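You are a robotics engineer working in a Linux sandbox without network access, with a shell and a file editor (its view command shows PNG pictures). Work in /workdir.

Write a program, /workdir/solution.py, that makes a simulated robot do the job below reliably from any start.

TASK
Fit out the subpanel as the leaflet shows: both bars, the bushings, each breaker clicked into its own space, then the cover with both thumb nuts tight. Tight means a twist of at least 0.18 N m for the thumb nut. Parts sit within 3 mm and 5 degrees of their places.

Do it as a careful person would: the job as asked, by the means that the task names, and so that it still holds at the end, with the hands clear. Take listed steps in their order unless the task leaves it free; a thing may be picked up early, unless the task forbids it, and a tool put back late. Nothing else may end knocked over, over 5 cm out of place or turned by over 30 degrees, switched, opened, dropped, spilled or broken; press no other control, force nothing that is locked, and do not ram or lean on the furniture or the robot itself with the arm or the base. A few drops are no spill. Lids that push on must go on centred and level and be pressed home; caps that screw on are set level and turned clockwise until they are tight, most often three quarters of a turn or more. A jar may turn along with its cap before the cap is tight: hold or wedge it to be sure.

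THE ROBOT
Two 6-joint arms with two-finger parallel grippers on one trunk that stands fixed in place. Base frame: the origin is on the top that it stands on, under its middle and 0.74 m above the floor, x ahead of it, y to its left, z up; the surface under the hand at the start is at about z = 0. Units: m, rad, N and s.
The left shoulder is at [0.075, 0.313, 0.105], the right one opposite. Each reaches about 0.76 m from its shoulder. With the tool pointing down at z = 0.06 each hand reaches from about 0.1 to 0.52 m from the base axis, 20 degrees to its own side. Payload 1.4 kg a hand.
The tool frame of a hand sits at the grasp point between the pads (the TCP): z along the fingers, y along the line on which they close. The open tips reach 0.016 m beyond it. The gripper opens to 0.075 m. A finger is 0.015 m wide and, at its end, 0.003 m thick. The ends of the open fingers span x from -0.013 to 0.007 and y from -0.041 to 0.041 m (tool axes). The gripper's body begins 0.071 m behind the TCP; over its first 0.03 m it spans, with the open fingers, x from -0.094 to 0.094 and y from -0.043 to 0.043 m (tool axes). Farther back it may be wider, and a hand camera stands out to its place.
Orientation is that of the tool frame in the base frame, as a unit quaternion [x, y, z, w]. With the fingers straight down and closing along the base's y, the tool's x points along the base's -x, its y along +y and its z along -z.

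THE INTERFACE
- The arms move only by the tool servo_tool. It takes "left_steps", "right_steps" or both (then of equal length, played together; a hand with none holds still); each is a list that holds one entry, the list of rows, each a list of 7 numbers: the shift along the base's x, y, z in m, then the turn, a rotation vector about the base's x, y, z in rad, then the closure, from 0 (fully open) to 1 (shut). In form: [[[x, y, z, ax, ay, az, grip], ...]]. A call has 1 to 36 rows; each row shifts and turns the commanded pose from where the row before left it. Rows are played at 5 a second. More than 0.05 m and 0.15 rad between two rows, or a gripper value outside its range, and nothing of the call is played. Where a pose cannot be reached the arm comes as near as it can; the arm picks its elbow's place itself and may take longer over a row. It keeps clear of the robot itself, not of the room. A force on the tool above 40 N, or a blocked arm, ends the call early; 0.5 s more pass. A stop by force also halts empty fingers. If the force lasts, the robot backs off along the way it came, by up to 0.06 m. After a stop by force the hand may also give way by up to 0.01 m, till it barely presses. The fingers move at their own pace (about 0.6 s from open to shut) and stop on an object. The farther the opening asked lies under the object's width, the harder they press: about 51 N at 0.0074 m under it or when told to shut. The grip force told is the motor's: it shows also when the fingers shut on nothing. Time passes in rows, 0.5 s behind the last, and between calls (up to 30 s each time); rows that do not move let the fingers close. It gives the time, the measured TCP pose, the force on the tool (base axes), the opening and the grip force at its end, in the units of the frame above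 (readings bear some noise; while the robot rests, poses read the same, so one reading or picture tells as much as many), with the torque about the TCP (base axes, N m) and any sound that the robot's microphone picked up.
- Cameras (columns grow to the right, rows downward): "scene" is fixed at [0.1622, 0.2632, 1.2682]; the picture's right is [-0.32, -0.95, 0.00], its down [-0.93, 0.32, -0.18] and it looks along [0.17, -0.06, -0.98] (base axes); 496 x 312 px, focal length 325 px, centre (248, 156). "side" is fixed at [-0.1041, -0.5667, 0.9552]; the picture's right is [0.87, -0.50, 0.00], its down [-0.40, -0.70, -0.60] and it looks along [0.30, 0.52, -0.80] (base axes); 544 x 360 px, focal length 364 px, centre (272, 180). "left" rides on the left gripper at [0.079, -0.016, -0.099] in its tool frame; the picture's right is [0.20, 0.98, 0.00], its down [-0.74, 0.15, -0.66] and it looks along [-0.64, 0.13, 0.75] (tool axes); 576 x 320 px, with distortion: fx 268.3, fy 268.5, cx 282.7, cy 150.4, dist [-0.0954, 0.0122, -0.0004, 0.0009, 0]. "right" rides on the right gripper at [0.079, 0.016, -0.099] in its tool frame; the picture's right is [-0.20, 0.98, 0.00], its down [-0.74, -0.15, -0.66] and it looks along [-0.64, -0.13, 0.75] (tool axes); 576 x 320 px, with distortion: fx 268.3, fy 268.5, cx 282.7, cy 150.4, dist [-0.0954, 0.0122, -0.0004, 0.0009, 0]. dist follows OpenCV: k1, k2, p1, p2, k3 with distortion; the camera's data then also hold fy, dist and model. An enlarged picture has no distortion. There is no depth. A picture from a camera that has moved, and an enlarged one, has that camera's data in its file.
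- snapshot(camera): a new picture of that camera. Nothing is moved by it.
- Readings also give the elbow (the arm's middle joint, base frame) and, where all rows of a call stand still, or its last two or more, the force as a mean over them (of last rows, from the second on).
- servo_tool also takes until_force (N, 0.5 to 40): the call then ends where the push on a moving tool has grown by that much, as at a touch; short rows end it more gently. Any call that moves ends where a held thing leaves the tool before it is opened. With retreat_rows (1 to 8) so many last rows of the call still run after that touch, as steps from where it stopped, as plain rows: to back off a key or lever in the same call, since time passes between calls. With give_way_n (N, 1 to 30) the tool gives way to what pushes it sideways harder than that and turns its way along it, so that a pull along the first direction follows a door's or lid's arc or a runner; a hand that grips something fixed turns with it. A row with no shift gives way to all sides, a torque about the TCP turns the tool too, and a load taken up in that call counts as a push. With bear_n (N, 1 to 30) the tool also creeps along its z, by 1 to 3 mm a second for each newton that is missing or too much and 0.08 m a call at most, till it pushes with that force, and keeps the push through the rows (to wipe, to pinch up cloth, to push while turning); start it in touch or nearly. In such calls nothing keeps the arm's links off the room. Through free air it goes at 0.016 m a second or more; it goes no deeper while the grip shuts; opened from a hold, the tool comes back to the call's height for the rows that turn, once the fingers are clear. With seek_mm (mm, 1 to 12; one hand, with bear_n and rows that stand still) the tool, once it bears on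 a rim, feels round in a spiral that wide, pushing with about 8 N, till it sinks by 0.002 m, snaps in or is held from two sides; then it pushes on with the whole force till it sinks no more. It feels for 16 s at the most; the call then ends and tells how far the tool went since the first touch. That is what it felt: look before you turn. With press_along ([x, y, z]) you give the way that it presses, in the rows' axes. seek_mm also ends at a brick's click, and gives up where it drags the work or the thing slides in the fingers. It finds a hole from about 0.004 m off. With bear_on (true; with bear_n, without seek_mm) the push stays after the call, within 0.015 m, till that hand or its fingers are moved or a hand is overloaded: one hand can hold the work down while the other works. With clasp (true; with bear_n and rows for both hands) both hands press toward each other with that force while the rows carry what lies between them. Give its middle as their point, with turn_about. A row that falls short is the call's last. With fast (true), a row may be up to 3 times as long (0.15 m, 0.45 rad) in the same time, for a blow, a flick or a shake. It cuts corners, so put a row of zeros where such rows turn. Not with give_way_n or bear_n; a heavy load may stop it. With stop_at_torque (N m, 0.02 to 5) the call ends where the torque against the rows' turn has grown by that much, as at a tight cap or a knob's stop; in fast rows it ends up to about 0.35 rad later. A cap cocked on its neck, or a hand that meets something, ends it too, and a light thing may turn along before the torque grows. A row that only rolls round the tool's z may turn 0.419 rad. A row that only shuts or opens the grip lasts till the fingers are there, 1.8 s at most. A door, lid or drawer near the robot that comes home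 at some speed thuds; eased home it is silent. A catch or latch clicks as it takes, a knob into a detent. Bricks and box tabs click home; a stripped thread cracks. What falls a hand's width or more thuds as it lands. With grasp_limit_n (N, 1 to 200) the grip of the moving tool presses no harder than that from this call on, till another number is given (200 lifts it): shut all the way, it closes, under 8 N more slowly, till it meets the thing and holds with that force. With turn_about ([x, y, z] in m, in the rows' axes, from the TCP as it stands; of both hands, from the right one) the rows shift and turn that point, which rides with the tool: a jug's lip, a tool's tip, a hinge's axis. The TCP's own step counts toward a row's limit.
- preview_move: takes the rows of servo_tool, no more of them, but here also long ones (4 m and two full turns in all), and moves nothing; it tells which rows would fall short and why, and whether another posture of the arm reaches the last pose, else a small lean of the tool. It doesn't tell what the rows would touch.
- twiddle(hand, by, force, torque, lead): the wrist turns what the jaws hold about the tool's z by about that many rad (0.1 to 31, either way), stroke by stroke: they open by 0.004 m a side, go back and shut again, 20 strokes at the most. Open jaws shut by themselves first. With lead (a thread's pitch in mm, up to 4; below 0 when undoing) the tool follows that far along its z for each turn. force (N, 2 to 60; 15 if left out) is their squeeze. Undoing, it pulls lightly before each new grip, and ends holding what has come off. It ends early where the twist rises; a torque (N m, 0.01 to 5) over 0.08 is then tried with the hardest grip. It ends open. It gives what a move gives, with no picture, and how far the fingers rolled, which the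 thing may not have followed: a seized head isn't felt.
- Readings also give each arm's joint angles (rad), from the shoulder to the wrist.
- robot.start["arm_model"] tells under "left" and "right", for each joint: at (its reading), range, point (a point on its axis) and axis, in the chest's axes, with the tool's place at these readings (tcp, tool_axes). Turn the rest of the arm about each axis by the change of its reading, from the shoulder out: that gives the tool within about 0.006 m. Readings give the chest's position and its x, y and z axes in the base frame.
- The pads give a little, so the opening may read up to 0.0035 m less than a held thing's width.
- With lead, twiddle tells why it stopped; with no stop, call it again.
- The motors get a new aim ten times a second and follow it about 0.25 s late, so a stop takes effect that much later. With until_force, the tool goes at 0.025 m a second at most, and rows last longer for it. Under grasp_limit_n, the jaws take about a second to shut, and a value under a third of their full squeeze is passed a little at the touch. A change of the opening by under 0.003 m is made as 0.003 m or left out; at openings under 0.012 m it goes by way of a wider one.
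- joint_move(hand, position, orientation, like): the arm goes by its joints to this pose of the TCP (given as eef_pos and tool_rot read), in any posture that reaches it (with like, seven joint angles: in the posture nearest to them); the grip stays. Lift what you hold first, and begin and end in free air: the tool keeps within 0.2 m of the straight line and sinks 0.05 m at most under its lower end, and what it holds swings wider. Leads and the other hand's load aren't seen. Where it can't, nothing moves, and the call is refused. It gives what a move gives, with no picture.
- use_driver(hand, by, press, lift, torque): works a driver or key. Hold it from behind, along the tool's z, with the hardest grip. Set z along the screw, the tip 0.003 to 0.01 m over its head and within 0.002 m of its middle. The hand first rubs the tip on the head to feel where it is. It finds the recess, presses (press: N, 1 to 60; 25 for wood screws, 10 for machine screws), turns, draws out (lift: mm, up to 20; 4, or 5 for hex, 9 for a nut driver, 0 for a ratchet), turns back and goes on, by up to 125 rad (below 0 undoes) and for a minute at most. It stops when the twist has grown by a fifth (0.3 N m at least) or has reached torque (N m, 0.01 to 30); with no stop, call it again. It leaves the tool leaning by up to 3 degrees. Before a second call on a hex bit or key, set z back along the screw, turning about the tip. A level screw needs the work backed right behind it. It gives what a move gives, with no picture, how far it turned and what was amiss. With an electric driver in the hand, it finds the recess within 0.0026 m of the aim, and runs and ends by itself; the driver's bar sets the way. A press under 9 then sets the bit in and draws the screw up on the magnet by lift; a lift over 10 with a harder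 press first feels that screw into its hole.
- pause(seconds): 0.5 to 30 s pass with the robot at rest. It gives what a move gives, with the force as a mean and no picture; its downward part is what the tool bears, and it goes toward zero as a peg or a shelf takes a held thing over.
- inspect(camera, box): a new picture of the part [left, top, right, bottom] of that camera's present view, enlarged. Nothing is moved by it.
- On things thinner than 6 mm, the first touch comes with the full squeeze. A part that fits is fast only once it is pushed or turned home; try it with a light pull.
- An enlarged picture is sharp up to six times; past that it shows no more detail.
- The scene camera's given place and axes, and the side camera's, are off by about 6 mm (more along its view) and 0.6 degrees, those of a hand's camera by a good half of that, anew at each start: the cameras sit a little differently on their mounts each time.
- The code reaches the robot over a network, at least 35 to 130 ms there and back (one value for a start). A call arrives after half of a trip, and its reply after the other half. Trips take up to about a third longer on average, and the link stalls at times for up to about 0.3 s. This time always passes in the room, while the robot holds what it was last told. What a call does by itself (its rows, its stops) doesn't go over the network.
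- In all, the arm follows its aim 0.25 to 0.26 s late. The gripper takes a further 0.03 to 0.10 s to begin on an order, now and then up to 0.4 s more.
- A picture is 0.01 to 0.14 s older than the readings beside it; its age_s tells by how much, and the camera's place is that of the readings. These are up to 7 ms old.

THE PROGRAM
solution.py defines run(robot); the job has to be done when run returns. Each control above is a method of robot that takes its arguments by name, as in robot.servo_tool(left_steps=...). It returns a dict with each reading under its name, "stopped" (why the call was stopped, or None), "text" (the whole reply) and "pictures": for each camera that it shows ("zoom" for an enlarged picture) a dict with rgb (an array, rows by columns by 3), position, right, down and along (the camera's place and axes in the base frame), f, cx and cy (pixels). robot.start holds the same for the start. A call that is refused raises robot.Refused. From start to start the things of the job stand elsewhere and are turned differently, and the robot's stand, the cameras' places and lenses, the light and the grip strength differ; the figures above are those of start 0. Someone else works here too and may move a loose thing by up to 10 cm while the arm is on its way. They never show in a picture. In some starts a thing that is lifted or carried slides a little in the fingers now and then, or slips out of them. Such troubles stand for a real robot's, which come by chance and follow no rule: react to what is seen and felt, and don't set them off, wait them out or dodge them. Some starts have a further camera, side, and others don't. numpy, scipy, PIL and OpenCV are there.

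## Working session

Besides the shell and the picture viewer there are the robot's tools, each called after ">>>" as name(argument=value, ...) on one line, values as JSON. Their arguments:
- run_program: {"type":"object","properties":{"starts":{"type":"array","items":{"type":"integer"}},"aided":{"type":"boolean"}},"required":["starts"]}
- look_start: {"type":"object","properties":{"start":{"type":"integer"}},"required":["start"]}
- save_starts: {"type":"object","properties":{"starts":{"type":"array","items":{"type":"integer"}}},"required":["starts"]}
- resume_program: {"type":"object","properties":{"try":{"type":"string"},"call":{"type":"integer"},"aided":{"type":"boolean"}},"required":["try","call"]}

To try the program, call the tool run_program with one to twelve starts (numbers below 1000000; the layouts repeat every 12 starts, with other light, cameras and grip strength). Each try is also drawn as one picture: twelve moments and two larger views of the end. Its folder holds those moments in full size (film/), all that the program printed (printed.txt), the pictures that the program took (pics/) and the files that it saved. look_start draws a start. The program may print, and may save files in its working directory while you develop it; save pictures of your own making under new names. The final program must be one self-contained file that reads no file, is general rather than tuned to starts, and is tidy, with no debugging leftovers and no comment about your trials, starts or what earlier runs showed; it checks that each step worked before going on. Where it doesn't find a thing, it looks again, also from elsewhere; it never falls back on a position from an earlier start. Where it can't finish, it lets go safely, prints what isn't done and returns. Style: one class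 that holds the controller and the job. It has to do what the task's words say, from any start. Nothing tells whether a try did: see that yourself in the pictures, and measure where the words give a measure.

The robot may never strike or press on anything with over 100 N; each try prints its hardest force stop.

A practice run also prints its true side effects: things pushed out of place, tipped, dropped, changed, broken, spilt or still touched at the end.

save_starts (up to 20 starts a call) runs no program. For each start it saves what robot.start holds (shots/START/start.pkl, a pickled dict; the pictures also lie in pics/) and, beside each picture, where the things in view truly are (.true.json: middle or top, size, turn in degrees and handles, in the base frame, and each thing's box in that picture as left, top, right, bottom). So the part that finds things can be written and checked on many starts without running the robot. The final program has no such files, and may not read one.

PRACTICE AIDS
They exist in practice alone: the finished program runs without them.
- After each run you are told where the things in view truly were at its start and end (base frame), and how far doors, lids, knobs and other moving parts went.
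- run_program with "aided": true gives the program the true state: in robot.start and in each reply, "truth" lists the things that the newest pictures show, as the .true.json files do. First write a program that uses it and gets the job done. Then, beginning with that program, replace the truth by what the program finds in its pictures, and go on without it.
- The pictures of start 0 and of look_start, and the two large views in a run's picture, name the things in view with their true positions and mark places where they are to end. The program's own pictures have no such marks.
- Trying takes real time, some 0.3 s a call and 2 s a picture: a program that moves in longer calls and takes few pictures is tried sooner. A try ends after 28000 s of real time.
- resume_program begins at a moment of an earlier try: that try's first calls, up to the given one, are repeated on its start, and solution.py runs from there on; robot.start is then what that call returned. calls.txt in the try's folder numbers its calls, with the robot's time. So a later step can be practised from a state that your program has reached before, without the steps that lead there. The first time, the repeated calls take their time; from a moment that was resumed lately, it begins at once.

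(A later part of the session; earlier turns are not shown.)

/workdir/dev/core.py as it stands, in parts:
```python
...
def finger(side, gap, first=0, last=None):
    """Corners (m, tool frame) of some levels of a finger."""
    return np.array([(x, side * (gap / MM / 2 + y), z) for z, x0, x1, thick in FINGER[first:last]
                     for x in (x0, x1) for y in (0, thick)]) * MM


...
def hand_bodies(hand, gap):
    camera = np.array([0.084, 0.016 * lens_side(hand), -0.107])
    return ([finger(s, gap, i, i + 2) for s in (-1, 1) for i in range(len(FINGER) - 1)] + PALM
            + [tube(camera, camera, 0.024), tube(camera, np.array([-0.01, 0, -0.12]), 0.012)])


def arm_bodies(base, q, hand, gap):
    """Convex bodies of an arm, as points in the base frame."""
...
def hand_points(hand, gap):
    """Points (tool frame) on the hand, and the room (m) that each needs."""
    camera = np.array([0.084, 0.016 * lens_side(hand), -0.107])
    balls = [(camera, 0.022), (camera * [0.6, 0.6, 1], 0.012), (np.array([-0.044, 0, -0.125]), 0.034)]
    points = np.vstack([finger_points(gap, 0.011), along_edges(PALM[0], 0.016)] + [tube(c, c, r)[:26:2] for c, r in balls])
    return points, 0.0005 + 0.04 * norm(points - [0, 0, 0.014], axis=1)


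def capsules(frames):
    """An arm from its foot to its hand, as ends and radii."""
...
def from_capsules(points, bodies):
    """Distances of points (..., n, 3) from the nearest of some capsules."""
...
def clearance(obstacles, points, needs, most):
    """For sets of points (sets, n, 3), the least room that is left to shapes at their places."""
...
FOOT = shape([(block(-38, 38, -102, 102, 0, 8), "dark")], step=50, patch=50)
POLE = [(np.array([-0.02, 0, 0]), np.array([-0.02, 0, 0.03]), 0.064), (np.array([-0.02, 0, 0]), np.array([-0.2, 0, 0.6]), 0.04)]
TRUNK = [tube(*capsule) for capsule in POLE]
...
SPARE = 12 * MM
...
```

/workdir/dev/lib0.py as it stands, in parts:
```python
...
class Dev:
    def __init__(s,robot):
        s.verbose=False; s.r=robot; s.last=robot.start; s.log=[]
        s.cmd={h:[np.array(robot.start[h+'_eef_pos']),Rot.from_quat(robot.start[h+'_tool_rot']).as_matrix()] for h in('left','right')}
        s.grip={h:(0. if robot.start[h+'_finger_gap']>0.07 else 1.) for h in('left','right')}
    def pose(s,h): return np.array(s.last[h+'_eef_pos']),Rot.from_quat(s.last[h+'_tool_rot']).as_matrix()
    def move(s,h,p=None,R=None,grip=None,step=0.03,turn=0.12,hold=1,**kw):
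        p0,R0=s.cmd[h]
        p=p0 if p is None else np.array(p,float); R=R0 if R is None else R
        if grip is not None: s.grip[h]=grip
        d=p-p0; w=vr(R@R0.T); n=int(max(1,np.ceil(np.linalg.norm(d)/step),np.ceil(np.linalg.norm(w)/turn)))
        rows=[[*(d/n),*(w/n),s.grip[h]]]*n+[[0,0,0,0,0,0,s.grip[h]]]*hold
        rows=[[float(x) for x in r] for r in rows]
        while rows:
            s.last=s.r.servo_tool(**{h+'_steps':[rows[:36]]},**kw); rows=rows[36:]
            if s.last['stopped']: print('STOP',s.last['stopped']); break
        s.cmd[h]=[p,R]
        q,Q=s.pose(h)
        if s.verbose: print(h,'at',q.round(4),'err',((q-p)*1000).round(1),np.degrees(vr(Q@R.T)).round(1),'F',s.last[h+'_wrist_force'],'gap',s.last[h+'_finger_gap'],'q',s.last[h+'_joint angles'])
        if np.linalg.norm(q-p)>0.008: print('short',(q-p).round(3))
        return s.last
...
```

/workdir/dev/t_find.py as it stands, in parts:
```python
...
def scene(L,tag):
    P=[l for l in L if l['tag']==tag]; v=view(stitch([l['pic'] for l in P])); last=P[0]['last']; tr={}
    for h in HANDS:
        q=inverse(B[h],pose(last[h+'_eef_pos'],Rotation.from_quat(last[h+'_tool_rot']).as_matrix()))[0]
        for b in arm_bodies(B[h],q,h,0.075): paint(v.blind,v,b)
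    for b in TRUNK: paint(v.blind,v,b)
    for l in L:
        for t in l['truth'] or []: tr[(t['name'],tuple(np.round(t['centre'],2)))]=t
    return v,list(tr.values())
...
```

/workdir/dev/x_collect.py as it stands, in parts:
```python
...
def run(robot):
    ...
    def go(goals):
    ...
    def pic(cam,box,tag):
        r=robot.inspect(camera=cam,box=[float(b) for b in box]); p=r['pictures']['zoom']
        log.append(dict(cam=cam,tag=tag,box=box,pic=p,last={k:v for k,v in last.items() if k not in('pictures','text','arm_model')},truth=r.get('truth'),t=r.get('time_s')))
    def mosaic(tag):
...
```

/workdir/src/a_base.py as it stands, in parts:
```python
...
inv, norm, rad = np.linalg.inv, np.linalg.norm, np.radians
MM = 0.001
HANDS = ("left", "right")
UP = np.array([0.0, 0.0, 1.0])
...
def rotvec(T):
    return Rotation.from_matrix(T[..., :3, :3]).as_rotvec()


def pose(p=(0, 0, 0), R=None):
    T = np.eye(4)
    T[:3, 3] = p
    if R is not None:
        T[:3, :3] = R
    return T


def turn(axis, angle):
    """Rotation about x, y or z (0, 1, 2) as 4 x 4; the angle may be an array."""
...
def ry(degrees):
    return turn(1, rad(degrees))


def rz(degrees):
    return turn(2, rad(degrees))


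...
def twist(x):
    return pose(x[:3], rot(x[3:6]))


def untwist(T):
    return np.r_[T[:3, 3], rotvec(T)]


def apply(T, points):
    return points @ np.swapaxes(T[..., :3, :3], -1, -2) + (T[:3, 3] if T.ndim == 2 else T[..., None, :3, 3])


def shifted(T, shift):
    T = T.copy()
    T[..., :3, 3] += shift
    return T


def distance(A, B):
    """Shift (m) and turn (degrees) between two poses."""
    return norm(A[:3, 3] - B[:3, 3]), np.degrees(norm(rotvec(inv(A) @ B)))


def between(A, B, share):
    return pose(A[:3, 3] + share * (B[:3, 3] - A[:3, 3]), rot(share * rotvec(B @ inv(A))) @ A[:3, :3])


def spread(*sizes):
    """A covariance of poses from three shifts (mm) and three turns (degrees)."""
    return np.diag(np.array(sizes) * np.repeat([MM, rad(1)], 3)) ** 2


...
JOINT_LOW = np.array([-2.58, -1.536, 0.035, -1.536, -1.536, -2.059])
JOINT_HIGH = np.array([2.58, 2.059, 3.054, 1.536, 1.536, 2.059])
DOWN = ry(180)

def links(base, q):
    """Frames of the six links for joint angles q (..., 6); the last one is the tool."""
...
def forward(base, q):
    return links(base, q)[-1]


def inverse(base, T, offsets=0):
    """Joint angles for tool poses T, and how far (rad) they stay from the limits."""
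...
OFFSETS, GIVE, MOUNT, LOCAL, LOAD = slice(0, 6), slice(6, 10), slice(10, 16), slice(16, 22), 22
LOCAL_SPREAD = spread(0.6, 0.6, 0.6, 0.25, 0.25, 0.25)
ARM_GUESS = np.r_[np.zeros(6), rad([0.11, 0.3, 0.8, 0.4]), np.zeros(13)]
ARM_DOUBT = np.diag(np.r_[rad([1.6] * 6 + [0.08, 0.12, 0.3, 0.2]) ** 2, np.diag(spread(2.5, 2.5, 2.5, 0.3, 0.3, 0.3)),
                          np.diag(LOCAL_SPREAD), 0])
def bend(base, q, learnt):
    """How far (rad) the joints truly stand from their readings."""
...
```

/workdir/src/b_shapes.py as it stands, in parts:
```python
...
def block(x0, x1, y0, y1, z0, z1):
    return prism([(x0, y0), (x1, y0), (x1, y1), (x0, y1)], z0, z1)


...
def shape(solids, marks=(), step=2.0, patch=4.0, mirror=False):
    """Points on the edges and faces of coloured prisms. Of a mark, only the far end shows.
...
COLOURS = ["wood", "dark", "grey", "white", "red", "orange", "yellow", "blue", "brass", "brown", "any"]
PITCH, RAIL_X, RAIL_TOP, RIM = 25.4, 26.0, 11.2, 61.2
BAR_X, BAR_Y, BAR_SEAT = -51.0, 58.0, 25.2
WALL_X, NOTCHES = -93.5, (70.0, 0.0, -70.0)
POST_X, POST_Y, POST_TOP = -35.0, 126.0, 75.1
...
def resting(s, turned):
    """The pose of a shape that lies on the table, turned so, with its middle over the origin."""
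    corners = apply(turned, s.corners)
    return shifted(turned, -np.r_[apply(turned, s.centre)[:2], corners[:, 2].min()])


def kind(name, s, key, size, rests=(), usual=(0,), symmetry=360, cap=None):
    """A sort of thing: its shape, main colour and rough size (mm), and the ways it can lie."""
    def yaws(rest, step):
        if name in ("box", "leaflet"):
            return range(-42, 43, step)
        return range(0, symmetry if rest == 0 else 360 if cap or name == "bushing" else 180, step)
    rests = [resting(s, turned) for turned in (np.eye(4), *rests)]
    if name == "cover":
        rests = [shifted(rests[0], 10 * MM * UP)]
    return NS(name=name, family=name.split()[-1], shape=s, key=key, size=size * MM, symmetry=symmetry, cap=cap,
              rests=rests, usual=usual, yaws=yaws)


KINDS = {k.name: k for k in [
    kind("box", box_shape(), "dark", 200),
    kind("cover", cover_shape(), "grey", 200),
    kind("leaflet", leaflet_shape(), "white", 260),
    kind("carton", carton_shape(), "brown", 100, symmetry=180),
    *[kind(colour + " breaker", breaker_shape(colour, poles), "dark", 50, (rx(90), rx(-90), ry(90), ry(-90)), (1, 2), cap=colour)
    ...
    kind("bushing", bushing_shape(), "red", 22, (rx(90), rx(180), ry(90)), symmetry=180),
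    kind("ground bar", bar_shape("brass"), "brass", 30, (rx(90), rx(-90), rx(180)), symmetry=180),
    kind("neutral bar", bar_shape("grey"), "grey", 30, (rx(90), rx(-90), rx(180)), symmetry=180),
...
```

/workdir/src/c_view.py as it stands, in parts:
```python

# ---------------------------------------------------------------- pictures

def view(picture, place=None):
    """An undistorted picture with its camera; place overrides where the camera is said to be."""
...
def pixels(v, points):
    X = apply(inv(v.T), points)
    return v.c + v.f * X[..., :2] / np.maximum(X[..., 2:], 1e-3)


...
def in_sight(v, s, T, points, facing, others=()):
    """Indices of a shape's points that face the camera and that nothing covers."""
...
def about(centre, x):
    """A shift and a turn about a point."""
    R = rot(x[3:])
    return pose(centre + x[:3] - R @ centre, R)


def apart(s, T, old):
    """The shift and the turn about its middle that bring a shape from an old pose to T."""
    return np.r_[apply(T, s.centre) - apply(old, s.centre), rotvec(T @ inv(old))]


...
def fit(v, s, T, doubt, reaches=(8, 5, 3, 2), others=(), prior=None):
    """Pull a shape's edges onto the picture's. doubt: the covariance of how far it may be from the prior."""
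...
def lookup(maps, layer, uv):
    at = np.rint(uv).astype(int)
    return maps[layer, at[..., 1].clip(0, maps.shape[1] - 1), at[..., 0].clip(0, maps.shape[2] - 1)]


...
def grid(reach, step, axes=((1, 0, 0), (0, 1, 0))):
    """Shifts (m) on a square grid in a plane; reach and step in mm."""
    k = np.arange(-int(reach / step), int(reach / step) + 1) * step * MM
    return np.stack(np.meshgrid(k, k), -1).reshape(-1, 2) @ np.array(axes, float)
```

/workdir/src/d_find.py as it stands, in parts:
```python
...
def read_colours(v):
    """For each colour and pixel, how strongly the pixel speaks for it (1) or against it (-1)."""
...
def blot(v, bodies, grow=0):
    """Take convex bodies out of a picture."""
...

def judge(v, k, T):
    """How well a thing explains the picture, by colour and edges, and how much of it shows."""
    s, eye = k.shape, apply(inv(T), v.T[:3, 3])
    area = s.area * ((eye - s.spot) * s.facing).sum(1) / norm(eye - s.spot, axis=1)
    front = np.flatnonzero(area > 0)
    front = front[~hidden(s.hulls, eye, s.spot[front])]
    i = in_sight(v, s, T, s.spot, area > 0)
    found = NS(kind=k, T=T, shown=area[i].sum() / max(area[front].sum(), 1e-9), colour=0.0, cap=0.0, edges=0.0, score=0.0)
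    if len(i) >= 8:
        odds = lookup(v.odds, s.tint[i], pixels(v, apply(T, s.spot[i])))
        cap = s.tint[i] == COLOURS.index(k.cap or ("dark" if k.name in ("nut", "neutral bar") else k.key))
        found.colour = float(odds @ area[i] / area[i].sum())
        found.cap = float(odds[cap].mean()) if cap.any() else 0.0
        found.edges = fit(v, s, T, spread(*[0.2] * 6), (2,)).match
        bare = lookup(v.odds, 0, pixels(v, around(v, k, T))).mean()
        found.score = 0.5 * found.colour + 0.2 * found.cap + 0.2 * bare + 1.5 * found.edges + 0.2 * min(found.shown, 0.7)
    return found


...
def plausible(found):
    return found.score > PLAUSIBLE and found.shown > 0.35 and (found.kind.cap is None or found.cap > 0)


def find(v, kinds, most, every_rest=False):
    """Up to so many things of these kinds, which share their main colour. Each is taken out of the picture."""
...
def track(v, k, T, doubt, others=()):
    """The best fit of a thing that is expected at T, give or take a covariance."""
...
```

```bash
cd /workdir; cat > src/f_sense.py <<'E'


# ---------------------------------------------------------------- the controller and the job

BREAKERS = ["orange", "yellow", "white", "blue", "yellow", "yellow", "white"]
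STOCK = {"box": 1, "leaflet": 1, "cover": 1, "carton": 1, **{c + " breaker": BREAKERS.count(c) for c in BREAKERS},
         "bushing": 3, "ground bar": 1, "neutral bar": 1, "nut": 2}
SEARCHES = [["box"], ["leaflet"], ["cover"], ["carton"], [name for name in STOCK if "breaker" in name],
            ["bushing"], ["ground bar"], ["neutral bar"], ["nut"]]
BYSTANDERS = {"leaflet": 15 * MM, "carton": 8 * MM}
OPEN, HOVER, CELL = 0.075, 0.045, 0.004
TABLE_CORNER, TABLE_CELLS = np.array([-0.15, -1.05]), (240, 525)


class Fitter:
    """Holds what is known of the arms, the cameras and the things in one Kalman filter, and does the job.

    A step that goes wrong raises RuntimeError; the job then looks round and tries it anew.
    """

    def __init__(self, robot):
        start = robot.start
        self.robot, self.things, self.box = robot, [], None
        self.x, self.P = np.zeros(0), np.zeros((0, 0))
        self.slats, self.to_slats = np.zeros(TABLE_CELLS, np.uint8), np.ones(TABLE_CELLS)
        self.arms = [NS(name=hand, base=np.add(start["chest position"], start["arm_model"][hand]["point"][0])[:2],
                        slot=self.allot(ARM_GUESS, ARM_DOUBT), q=None, held=None, opening=OPEN) for hand in HANDS]
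        self.scene = NS(name="scene", slot=self.allot(np.zeros(6), spread(5, 5, 10, 0.6, 0.6, 0.6)))
        self.read(start)
        for source in [self.scene, *self.arms]:
            v = view(start["pictures"][source.name])
            source.size, source.f, source.c = np.array(v.blind.shape[::-1]), v.f, v.c
            source.lens = v.T if source is self.scene else inv(source.read) @ v.T

    # ------------------------------------------------------------ what is known

    def allot(self, mean, doubt):
        slot = slice(len(self.x), len(self.x) + len(mean))
        self.x, self.P = np.r_[self.x, mean], np.pad(self.P, (0, len(mean)))
        self.P[slot, slot] = doubt
        return slot

    def fade(self, slot, keep, doubt):
        """Keep only a share of what is known of some numbers, and add doubt."""
        self.x[slot] *= keep
        self.P[slot] *= keep
        self.P[:, slot] *= keep
        self.P[slot, slot] += doubt

    def read(self, reply):
        self.reply = reply
        for a in self.arms:
            self.note_pose(a, pose(reply[a.name + "_eef_pos"], Rotation.from_quat(reply[a.name + "_tool_rot"]).as_matrix()))
            a.gap, a.force = reply[a.name + "_finger_gap"], np.array(reply[a.name + "_wrist_force"])

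    def note_pose(self, a, read):
        q = inverse(a.base, read)[0]
        keep = 1 if a.q is None else np.exp(-norm(q - a.q) / 0.8)
        self.fade(slice(a.slot.start + LOCAL.start, a.slot.start + LOCAL.stop), keep, (1 - keep ** 2) * LOCAL_SPREAD)
        a.read, a.q = read, q

    def posture(self, a):
        """The angles at which the joints truly stand."""
        return a.q + bend(a.base, a.q, self.x[a.slot])

    def tool(self, a, learnt=None):
        learnt = self.x[a.slot] if learnt is None else learnt
        return forward(a.base, a.q + bend(a.base, a.q, learnt)) @ twist(learnt[LOCAL])

    def eye(self, source, learnt=None):
        learnt = self.x[source.slot] if learnt is None else learnt
        if source is self.scene:
            return source.lens @ twist(learnt)
        return self.tool(source, learnt) @ source.lens @ twist(learnt[MOUNT])

    def frame(self, parent):
        """A thing's pose is kept in the frame of what bears it: the table (None), the box or an arm."""
        return np.eye(4) if parent is None else self.box.T if parent is self.box else self.tool(parent)

    def place_of(self, thing):
        return self.frame(thing.parent) @ thing.T

    def hand_over(self, thing, parent, place, doubt):
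        """Note that something else bears a thing now; the doubt is in that one's axes."""
        thing.parent, thing.T = parent, inv(self.frame(parent)) @ place
        self.fade(thing.slot, 0, doubt)
        for a in self.arms:
            a.held = thing if parent is a else None if a.held is thing else a.held
            self.x[a.slot][LOAD] = MASS.get(a.held.kind.family, 0.02) if a.held else 0

    def loose(self):
        return [t for t in self.things if t.parent is None and t is not self.box]

    # ------------------------------------------------------------ looking

    def shot(self, source, box):
        return self.robot.inspect(camera=source.name, box=[float(b) for b in box])["pictures"]["zoom"]

    def picture(self, source, around=None):
        """A picture with the robot masked out. A hand's camera can zoom in round some points."""
        if source is self.scene:
            tiles = [[self.shot(source, np.r_[source.size * (i, j), source.size * (i + 1, j + 1)] / 3)
                      for i in range(3)] for j in range(3)]
            v = view({**tiles[0][0], "rgb": np.vstack([np.hstack([tile["rgb"] for tile in row]) for row in tiles])})
        else:
            low, size = np.zeros(2), source.size
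            if around is not None:
                uv = pixels(NS(T=self.eye(source), f=source.f, c=source.c), around).clip(0, size)
                size = size * ((np.ptp(uv, axis=0) + 24) / size).max().clip(0.25, 1)
                low = ((uv.min(0) + uv.max(0) - size) / 2).clip(0, source.size - size)
            v = view(self.shot(source, np.r_[low, low + size]))
            self.note_pose(source, v.T @ inv(source.lens))
        v.source, v.T, learnt = source, self.eye(source), self.x[source.slot]
        v.rates = np.array([untwist(self.eye(source, learnt + step) @ inv(v.T)) for step in 1e-5 * np.eye(len(learnt))]).T / 1e-5
        bodies = list(TRUNK)
        for a in self.arms:
            parts = arm_bodies(a.base, self.posture(a), a.name, a.gap)
            bodies += parts[:4] if a is source else parts
        blot(v, bodies)
        if source is not self.scene:
            blot(v, [apply(self.tool(source), body) for body in hand_bodies(source.name, source.gap)[:-2]], int(v.f / 90))
        return v

    def covering(self, v, thing):
        """The shapes and places of the things that may hide part of one in a picture."""
        def outline(t):
            uv = pixels(v, apply(self.place_of(t), t.kind.shape.corners))
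            return uv.min(0), uv.max(0)
        low, high = outline(thing)
        return [(t.kind.shape, self.place_of(t)) for t in self.things if t is not thing and not t.lost
                and (outline(t)[0] < high).all() and (outline(t)[1] > low).all()]

    def sensitivity(self, v, thing):
        """How a thing's pose, as a picture shows it, depends on all that the filter holds."""
        centre, H = apply(self.place_of(thing), thing.kind.shape.centre), np.zeros((6, len(self.x)))

        def lever(origin):
            return np.block([[np.eye(3), np.cross(centre - origin, np.eye(3))], [np.zeros((3, 3)), np.eye(3)]])

        H[:, v.source.slot] = -lever(np.zeros(3)) @ v.rates
        if thing.parent is v.source:
            H[:, v.source.slot][:, np.r_[:MOUNT.start, MOUNT.stop:len(ARM_GUESS)]] = 0
        elif thing.parent is not None and thing.parent is self.box:
            H[:, self.box.slot] = lever(apply(self.box.T, self.box.kind.shape.centre))
        H[:, thing.slot] = np.kron(np.eye(2), self.frame(thing.parent)[:3, :3])
        return H

    def observe(self, v, thing):
        """Find a thing near where it is expected and learn from it. True if it is there, None if it is out of sight."""
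        k, place, H, others = thing.kind, self.place_of(thing), self.sensitivity(v, thing), self.covering(v, thing)
        doubt = H @ self.P @ H.T + spread(*[0.2] * 6)
        found = track(v, k, place, doubt, others)
        found.seen = None if found.count < 25 else found.match > 0.3
        if v.odds is not None and thing.parent is None and thing is not self.box:
            found.verdict = judge(v, k, found.T, others)
            found.seen = True if plausible(found.verdict) else False if found.verdict.shown > 0.6 else None
        if found.seen:
            noise = inv(found.info + inv(spread(*[300] * 6)))
            off = (np.eye(6) + noise @ inv(4 * doubt)) @ apart(k.shape, found.T, place)
            noise = noise * (1 + found.count / 150) + spread(*[0.15] * 6)
            found.surprise = off @ np.linalg.solve(doubt + noise, off)
            gain = self.P @ H.T @ inv((doubt + noise) * max(1, found.surprise / 20))
            self.x += gain @ off
            self.P -= gain @ H @ self.P
            self.P = (self.P + self.P.T) / 2
            for t in self.things:
                t.T = about(apply(t.T, t.kind.shape.centre), self.x[t.slot]) @ t.T
                self.x[t.slot] = 0
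            v.T = self.eye(v.source)
        return found

    def check(self, v, first=()):
        """Go over the things that a picture should show well. Those that it doesn't show count as lost."""
        read_colours(v)
        for thing in [self.box] * (self.box is not None) + list(first) + [t for t in self.loose() if t not in first]:
            centre = apply(thing.T, thing.kind.shape.centre)
            large = v.f * thing.kind.size / norm(centre - v.T[:3, 3]) > (12 if v.source is self.scene else 20)
            if large and thing.kind.name not in BYSTANDERS and apply(inv(v.T), centre)[2] > 0.03:
                seen = self.observe(v, thing).seen
                if seen is not None and thing is not self.box:
                    thing.lost = not seen

    def missing(self, name):
        return STOCK[name] - sum(t.kind.name == name and not t.lost for t in self.things)

    def search(self, v, every_rest=False):
        """Look in a checked picture for the things that are missing."""
        rest = NS(**{**vars(v), "blind": v.blind.copy(), "odds": v.odds.copy(), "strokes": {}})
        for thing in self.things:
            if not thing.lost:
                blot(rest, [apply(self.place_of(thing), solid) for solid in thing.kind.shape.solids],
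                     12 if thing.kind.name == "leaflet" else 2)
        for names in SEARCHES:
            names = [name for name in names if self.missing(name) and (v.source is self.scene or name not in BYSTANDERS)]
            rest.T = v.T
            for found in find(rest, [KINDS[n] for n in names], sum(map(self.missing, names)), every_rest) if names else ():
                if self.missing(found.kind.name):
                    self.adopt(v, found)
        if v.source is self.scene:
            self.map_slats(rest)

    def adopt(self, v, found):
        """Take note of a thing that was found on the table."""
        k = found.kind
        lost = sorted((t for t in self.things if t.lost and t.kind is k), key=lambda t: distance(t.T, found.T)[0])
        self.things = [t for t in self.things if t not in lost[:1]]
        if k.name == "cover":
            place, doubt = found.T, spread(15, 15, 6, 2.5, 2.5, 5)
        else:
            place, doubt = settled(k, found.T), spread(15, 15, 0.1, 0.1, 0.1, 8)
        thing = NS(kind=k, T=place, parent=None, lost=False, slot=self.allot(np.zeros(6), doubt))
        self.things.append(thing)
        if k.name == "box":
            self.box = thing
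        if k.name not in BYSTANDERS:
            self.observe(v, thing)

    def map_slats(self, v):
        """Note where the cover's wooden stand lies, or may lie hidden under it."""
        for cover in [t for t in self.loose() if t.kind.name == "cover" and not t.lost and not self.slats.any()]:
            cells = np.stack(np.meshgrid(*map(np.arange, TABLE_CELLS), indexing="ij"), -1) * CELL + TABLE_CORNER
            points = np.dstack([cells, np.full(TABLE_CELLS, 0.008)])
            local = np.abs(apply(inv(cover.T), points))
            brown = lookup(v.odds, COLOURS.index("brown"), pixels(v, points)) > 0.3
            brown = cv2.morphologyEx(brown.astype(np.uint8), cv2.MORPH_OPEN, np.ones((2, 2), np.uint8))
            self.slats = (brown & (norm(local, axis=2) < 0.35) | (local[..., :2] < (0.097, 0.147)).all(-1)).astype(np.uint8)
            self.to_slats = cv2.distanceTransform(1 - self.slats, cv2.DIST_L2, 5) * CELL
E
cat > src/g_move.py <<'E'

    # ------------------------------------------------------------ room to move

    def other(self, a):
        return self.arms[a is self.arms[0]]

    def obstacles(self, skip=None):
        return ([(t.kind.shape, self.place_of(t), BYSTANDERS.get(t.kind.name, 0)) for t in self.things
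                 if t is not skip and (t.parent is None or t.parent is self.box)]
                + [(FOOT, pose([*a.base, 0]), 0) for a in self.arms])

    def over_slats(self, points):
        i, j = np.moveaxis(np.rint((points[..., :2] - TABLE_CORNER) / CELL).astype(int).clip(0, np.array(TABLE_CELLS) - 1), -1, 0)
        return np.hypot(self.to_slats[i, j], np.maximum(points[..., 2] - 0.012, 0))

    def room(self, a, postures, gap, skip=None, beside=None, most=0.025):
        """For postures of an arm, the least room that is left round it, and the height of its lowest point.

        The thing named by skip is left out, whether it lies or is held; beside is the other arm's posture.
        """
        frames, b = links(a.base, postures), self.other(a)
        local, needs = hand_points(a.name, gap)
        stout = np.zeros(len(local))
        if a.held and a.held is not skip:
            skin = apply(a.held.T, a.held.kind.skin)
            local, needs, stout = np.vstack([local, skin]), np.r_[needs, 0.02 * norm(skin, axis=1)], np.r_[stout, 0.1 * norm(skin, axis=1)]
        points, bodies = apply(frames[6], local), capsules(frames)
        lowest, own = points[..., 2].min(1), (from_capsules(points, bodies[:3]) - stout).min(1)
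        balls = [(p + t * (q - p), radius + 0.008) for p, q, radius in bodies[3:] for t in (0.33, 0.67, 1)]
        points = np.concatenate([points, np.stack([p for p, _ in balls], 1)], 1)
        needs = np.r_[needs, [radius for _, radius in balls]]
        theirs = links(b.base, self.posture(b) if beside is None else beside)
        theirs = POLE + capsules(theirs) + [(theirs[5][:3, 3], theirs[6][:3, 3], 0.11)]
        around = np.minimum(from_capsules(points, theirs) - 0.005 - needs, 3 * (points[..., 2] - needs))
        if skip is None or skip.kind.name != "cover":
            around = np.minimum(around, self.over_slats(points) - needs)
        return np.min([own, around.min(1), clearance(self.obstacles(skip), points, needs, most)], 0), lowest

    def nearest(self, a, T):
        """The posture that brings the tool to a place, leaning from the pose as far as the joints need it."""
        low, high = (limits + self.x[a.slot][OFFSETS] for limits in (JOINT_LOW + [0.05, 0.05, 0.45, 0.05, 0.05, 0.05], JOINT_HIGH - 0.05))
        for _ in range(6):
            q = inverse(a.base, T)[0].clip(low, high)
            T = pose(T[:3, 3], forward(a.base, q)[:3, :3])
        return q

    def clear_way(self, a, corners, gap):
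        """Postures along straight lines between some, if they keep clear of everything and, far from the ends, high."""
        way = np.vstack([corners[0]] + [np.linspace(p, q, int(np.abs(q - p).max() / 0.025) + 2)[1:] for p, q in zip(corners, corners[1:])])
        T = forward(a.base, way)
        gone = np.r_[0, np.cumsum(norm(np.diff(T[:, :3, 3], axis=0), axis=1) + 0.05 * norm(np.diff(way, axis=0), axis=1))]
        i = np.unique(np.r_[np.searchsorted(gone, np.arange(0, gone[-1], 0.012)), len(way) - 1])
        room, lowest = self.room(a, way[i], gap)
        from_ends = np.array([gone[i], gone[-1] - gone[i]])
        need_room = np.minimum(room[[0, -1], None] - 0.002 - 0.3 * np.maximum(room[[0, -1], None], 0) + 0.12 * from_ends, 0.015).min(0)
        need_height = np.minimum(lowest[[0, -1], None] - 0.012 + 0.45 * from_ends, 0.078).min(0)
        return way if (room >= need_room).all() and (lowest >= need_height).all() else None

    def route(self, a, goal, gap):
        """A clear way to a posture: straight, or lifted at the ends, or by way of postures higher up."""
        ends, rng = (self.posture(a), goal), np.random.default_rng(0)
        first, last = ([q] + [self.nearest(a, shifted(forward(a.base, q), dz * UP)) for dz in (0.025, 0.05, 0.08)] for q in ends)
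        trials = [first[:i] + last[:j][::-1] for i, j in ((1, 1), (2, 2), (3, 3), (4, 4), (1, 3), (3, 1), (2, 4), (4, 2))]
        for share, i, j in [(share, i, j) for share in (0.4, 1) for i, j in ((3, 3), (1, 1), (4, 4), (1, 4), (4, 1))]:
            raised = [q + share * (np.r_[q[0], RAISED, 0, q[5]] - q) for q in (first[i - 1], last[j - 1])]
            trials.append(first[:i] + raised + last[:j][::-1])
        for _ in range(60):
            i, j = rng.integers(1, 5, 2)
            middle = (ends[0] + ends[1]) / 2
            raised = [np.r_[q[0], RAISED, 0, q[5]] + rng.normal(size=6) * [0.3, 0.3, 0.3, 0.3, 0.3, 0.5]
                      for q in (ends if rng.random() < 0.6 else [middle])]
            trials.append(first[:i] + [q.clip(JOINT_LOW + 0.1, JOINT_HIGH - 0.1) for q in raised] + last[:j][::-1])
        for corners in trials:
            way = self.clear_way(a, corners, gap)
            if way is not None:
                return way
        raise RuntimeError(f"the {a.name} arm finds no clear way")

    # ------------------------------------------------------------ moving

    def play(self, a, poses, **options):
        """Lead the tool through poses, as its readings go. Tells why it was stopped, if it was."""
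        poses = [a.read, *poses]
        rows = [[*map(float, B[:3, 3] - A[:3, 3]), *map(float, rotvec(B @ inv(A))), float(np.clip(1 - a.opening / OPEN, 0, 1))]
                for A, B in zip(poses, poses[1:])]
        for first in range(0, len(rows), 36):
            self.read(self.robot.servo_tool(**{a.name + "_steps": [rows[first:first + 36]]}, **options))
            if self.reply["stopped"]:
                break
        return self.reply["stopped"]

    def reading_for(self, a, q):
        """What the tool's pose reads when the joints truly stand at q."""
        learnt = self.x[a.slot]
        return forward(a.base, q - bend(a.base, q - bend(a.base, q, learnt), learnt))

    def travel(self, a, goal, opening=None):
        """Go to a posture by a clear way, after the other arm has made room."""
        b = self.other(a)
        if np.abs(self.posture(b) - self.parking(b)).max() > 0.15 and np.abs(goal - self.parking(a)).max() > 0:
            self.travel(b, self.parking(b))
        if opening is not None and opening < a.opening - 0.003:
            self.set_fingers(a, opening)
        way = self.route(a, goal, a.gap if opening is None else opening)
        a.opening = a.opening if opening is None or a.gap < opening else opening
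        T = forward(a.base, way)
        effort = np.r_[0, np.cumsum(np.max([norm(np.diff(T[:, :3, 3], axis=0), axis=1) / 0.042, norm(rotvec(T[1:] @ inv(T[:-1])), axis=1) / 0.13,
                                            np.abs(np.diff(way, axis=0)).max(1) / 0.16], 0) + 1e-9)]
        rows = int(effort[-1]) + 5
        pace = np.minimum(np.minimum(np.arange(rows), np.arange(rows)[::-1]) * 0.3 + 0.2, 1)
        at = np.cumsum(pace) / pace.sum() * effort[-1]
        poses = [self.reading_for(a, q) for q in np.array([np.interp(at, effort, column) for column in way.T]).T]
        stopped = self.play(a, poses)
        if stopped or distance(a.read, poses[-1])[0] > 0.015:
            raise RuntimeError(f"the {a.name} arm was held up on its way: {stopped}")
        if opening is not None and opening != a.opening:
            self.set_fingers(a, opening)

    def parking(self, a):
        return np.r_[np.sign(a.base[1]) * 1.9, RAISED, 0, 0]

    def glide(self, a, T, speed=0.06, **options):
        """Move the tool straight to a true pose nearby. Tells why it was stopped, if it was."""
        goal = self.reading_for(a, inverse(a.base, T @ inv(twist(self.x[a.slot][LOCAL])))[0])
        shift, angle = distance(a.read, goal)
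        rows = int(max(shift / (0.2 * speed), angle / (60 * speed))) + 1
        return self.play(a, [between(a.read, goal, (i + 1) / rows) for i in range(rows)], **options)

    def settle(self, a, T, within=0.6 * MM, tries=4, speed=0.06):
        """Bring the tool to a true pose nearby, through free air, and make up for the joints' friction."""
        for _ in range(tries):
            shift, angle = distance(self.tool(a), T)
            if shift < within and angle < 0.3 + 0.5 * within / MM:
                break
            stopped = self.glide(a, T, speed)
            if stopped:
                raise RuntimeError(f"the {a.name} hand was held up: {stopped}")

    def set_fingers(self, a, opening, **options):
        a.opening = opening
        self.play(a, [a.read], **options)

    # ------------------------------------------------------------ planning how a thing gets to its place

    def strain(self, a, thing, places, chosen, exact):
        """The cost of holding a thing at places by the chosen grasps; only the exact one heeds what is in the way."""
        grasps, offsets = [thing.kind.grasps[i] for i in chosen], self.x[a.slot][OFFSETS]
        tools = np.array(places)[:, None] @ np.array([g.G for g in grasps]).reshape(-1, 4, 4)
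        q, margin = inverse(a.base, tools, offsets)
        margin = np.minimum(margin, inverse(a.base, shifted(tools, 0.025 * UP), offsets)[1] + 0.03)
        cost = np.where(margin > 0.06, 0.5 * np.exp(-np.maximum(margin, 0) / 0.15), np.inf)
        widths = np.array([g.width for g in grasps])
        for width in set(widths) if exact else ():
            which = np.isfinite(cost) & (widths == width)
            if which.any():
                room = self.room(a, q[which], width + SPARE, thing, self.parking(self.other(a)), 0.012)[0]
                cost[which] += np.where(room > 0, 1.5 * np.exp(-np.maximum(room, 0) / 0.003), np.inf)
        return cost

    def free_spots(self, thing):
        """Spots on the table where a thing could be put down, with the cost of each."""
        radius = norm((thing.kind.shape.corners - thing.kind.shape.centre)[:, :2], axis=1).max()
        spots = grid(600, 20) + [0, self.box.T[1, 3], 0.01]
        spots = spots[(spots[:, 0] > 0.05) & (spots[:, 0] < 0.53)]
        obstacles = self.obstacles(thing) + [(SLAB, self.place_of(t) * [[1], [1], [0], [1]] + np.diag([0, 0, 1, 0]), 0)
                                             for t in self.loose() if t is not thing and t.kind.name == "cover"]
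        room = np.min([clearance(obstacles, spots[:, None], np.zeros(1), radius + 0.07), self.over_slats(spots),
                       from_capsules(spots, POLE), *[norm(spots[:, :2] - a.base, axis=1) - 0.09 for a in self.arms]], 0) - radius
        picked = []
        for i in np.argsort(norm(spots - self.box.T[:3, 3], axis=1) / 10 - room):
            if room[i] > 0.015 and all(norm(spots[i] - spots[j]) > 0.045 for j in picked):
                picked.append(i)
        return spots[picked] * [1, 1, 0], 0.8 * np.exp(-room[picked] / 0.02)

    def plan(self, thing, goals, banned=()):
        """The next carry on the cheapest way to one of the goals: arm, grasp, where to, and whether that is the goal.

        Arms and grasps change at spots on the table. What is in the way is only worked out for the spots on that way.
        """
        k, here, every = thing.kind, self.place_of(thing), np.arange(len(thing.kind.grasps))
        own, fitting = np.array([g.cost for g in k.grasps]) + 1, np.array([g.fitting for g in k.grasps])
        at_goals = np.full((len(goals), 2, len(every)), np.inf)
        for n, a in enumerate(self.arms):
            at_goals[:, n, np.isfinite(fitting)] = self.fitting_strain(a, thing, goals, every[np.isfinite(fitting)])
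        at_goals += fitting
        if thing.parent in self.arms:
            begin = np.where(np.array([a is thing.parent for a in self.arms])[:, None] & (every == thing.grasp), 0, np.inf)
        else:
            begin = np.array([self.strain(a, thing, [here], every, True)[0] for a in self.arms])
        for what, n, i in banned:
            (begin if what == "take" else at_goals)[..., n, i] = np.inf
        places, stay, at_places = [], np.zeros(0), np.zeros((0, 2, len(every)))
        if (begin + own + at_goals.min(0)).min() > 2.4:
            spots, costs = self.free_spots(thing)
            costs += 0.6 * (norm(spots - here[:3, 3], axis=1) + norm(spots - self.box.T[:3, 3], axis=1))
            rests = [resting(k.shape, np.eye(4))] + [rest for rest in k.rests[1:] if rest[2, :3] @ here[2, :3] > 0.9]
            for rest in rests:
                more = [shifted(rz(yaw) @ rest, spot) for spot in spots for yaw in range(0, 360, 15 if k.symmetry > 1 else 360)]
                above = [i for i, g in enumerate(k.grasps) if self.above_table(rest @ g.G, g.width)]
                table = np.full((len(more), 2, len(every)), np.inf)
                for n, a in enumerate(self.arms) if more else ():
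                    table[:, n, above] = self.strain(a, thing, more, above, False) + 0.05
                places, at_places = places + more, np.concatenate([at_places, table])
                stay = np.r_[stay, np.repeat(costs, len(more) // max(len(spots), 1))]
        exact = set()
        while True:
            onward, from_place = at_goals.min(0), np.full(len(places), np.inf)
            for _ in range(3 if places else 0):
                from_place = stay + (at_places + own + onward).min((1, 2))
                onward = np.minimum(onward, (at_places + from_place[:, None, None]).min(0))
            total, carries = begin + own + onward, []
            if not np.isfinite(total.min()) or len(exact) > 150:
                raise RuntimeError(f"no way was found to carry the {k.name}")
            while len(carries) < 5:
                n, i = np.unravel_index(total.argmin(), total.shape)
                if at_goals[:, n, i].min() <= onward[n, i]:
                    carries.append((n, i, None))
                    break
                p = (at_places[:, n, i] + from_place).argmin()
                carries.append((n, i, p))
                total = at_places[p] + own + onward
            unsure = [p for _, _, p in carries if p is not None and p not in exact]
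            if not unsure:
                n, i, p = carries[0]
                return NS(arm=self.arms[n], grasp=i, final=p is None, carries=len(carries),
                          place=goals[at_goals[:, n, i].argmin()] if p is None else places[p])
            for p in unsure:
                exact.add(p)
                for n, a in enumerate(self.arms):
                    chosen = np.flatnonzero(np.isfinite(at_places[p, n]))
                    at_places[p, n, chosen] = self.strain(a, thing, [places[p]], chosen, True)[0]

    def above_table(self, T, width):
        points, needs = hand_points("left", width + SPARE)
        return (points @ T[2, :3] + T[2, 3] > needs).all()

    def fitting_strain(self, a, thing, goals, chosen):
        """The cost of holding a thing in its place. A bushing that is held by its ends only gets part of the way in."""
        short = np.array([self.held_short(thing.kind, thing.kind.grasps[i].G, thing.kind.grasps[i].axis) for i in chosen])
        cost = np.zeros((len(goals), len(chosen)))
        for height in set(short):
            cost[:, short == height] = self.strain(a, thing, [shifted(T, height * UP) for T in goals], chosen[short == height], True) + 40 * height
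        return cost

    @staticmethod
    def held_short(k, G, axis):
        """How far above its seat a thing has to be let go, so that the fingers stay off the box's rim."""
        if k.name != "bushing" or axis != 0:
            return 0.0
        tips = apply(G, finger(1, 0.032, 0, 3))
        return round((RIM + 3 - NOTCH_SEAT) * MM - tips[np.abs(tips[:, 1]) < 0.012, 2].min(), 3)
E
python3 - <<'E'
def sub(f,a,b,n=1):
    s=open(f).read(); assert s.count(a)>=1,(f,a); open(f,'w').write(s.replace(a,b,n))
D='/workdir/src/d_find.py'
sub(D,'def judge(v, k, T):','def judge(v, k, T, others=()):')
sub(D,'i = in_sight(v, s, T, s.spot, area > 0)','i = in_sight(v, s, T, s.spot, area > 0, others)')
sub(D,'found.edges = fit(v, s, T, spread(*[0.2] * 6), (2,)).match','found.edges = fit(v, s, T, spread(*[0.2] * 6), (2,), others).match')
B='/workdir/src/b_shapes.py'
sub(B,'WALL_X, NOTCHES = -93.5, (70.0, 0.0, -70.0)','WALL_X, NOTCHES, NOTCH_SEAT = -93.5, (70.0, 0.0, -70.0), 33.0')
sub(B,'''def kind(name,''','''def settled(k, T):
    """The nearest pose in which a thing lies flat on the table."""
    rest = max(k.rests, key=lambda r: r[2, :3] @ T[2, :3])
    R = T[:3, :3] @ rest[:3, :3].T
    return shifted(turn(2, np.arctan2(R[1, 0] - R[0, 1], R[0, 0] + R[1, 1])) @ rest, apply(T, k.shape.centre) * [1, 1, 0])


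def kind(name,''')
open(B,'a').write('''MASS = {"cover": 0.5, "breaker": 0.12, "bar": 0.1}
SLAB = shape([(block(-97, 97, -147, 147, 0, 20), "grey")], step=50, patch=50)
''')
sub('/workdir/src/a_base.py','DOWN = ry(180)','DOWN, RAISED = ry(180), (-0.2, 1.5, 1.3)')
E
grep -n "SimpleNamespace" src/*.py; python3 -c "
from types import SimpleNamespace as NS
import numpy as np
a=NS(k=1,T=np.eye(4)); b=NS(k=1,T=np.eye(4))
try: print(a in [b])
except Exception as e: print('err',e)"
```

```text
src/a_base.py:2:from types import SimpleNamespace as NS
err The truth value of an array with more than one element is ambiguous. Use a.any() or a.all()
```

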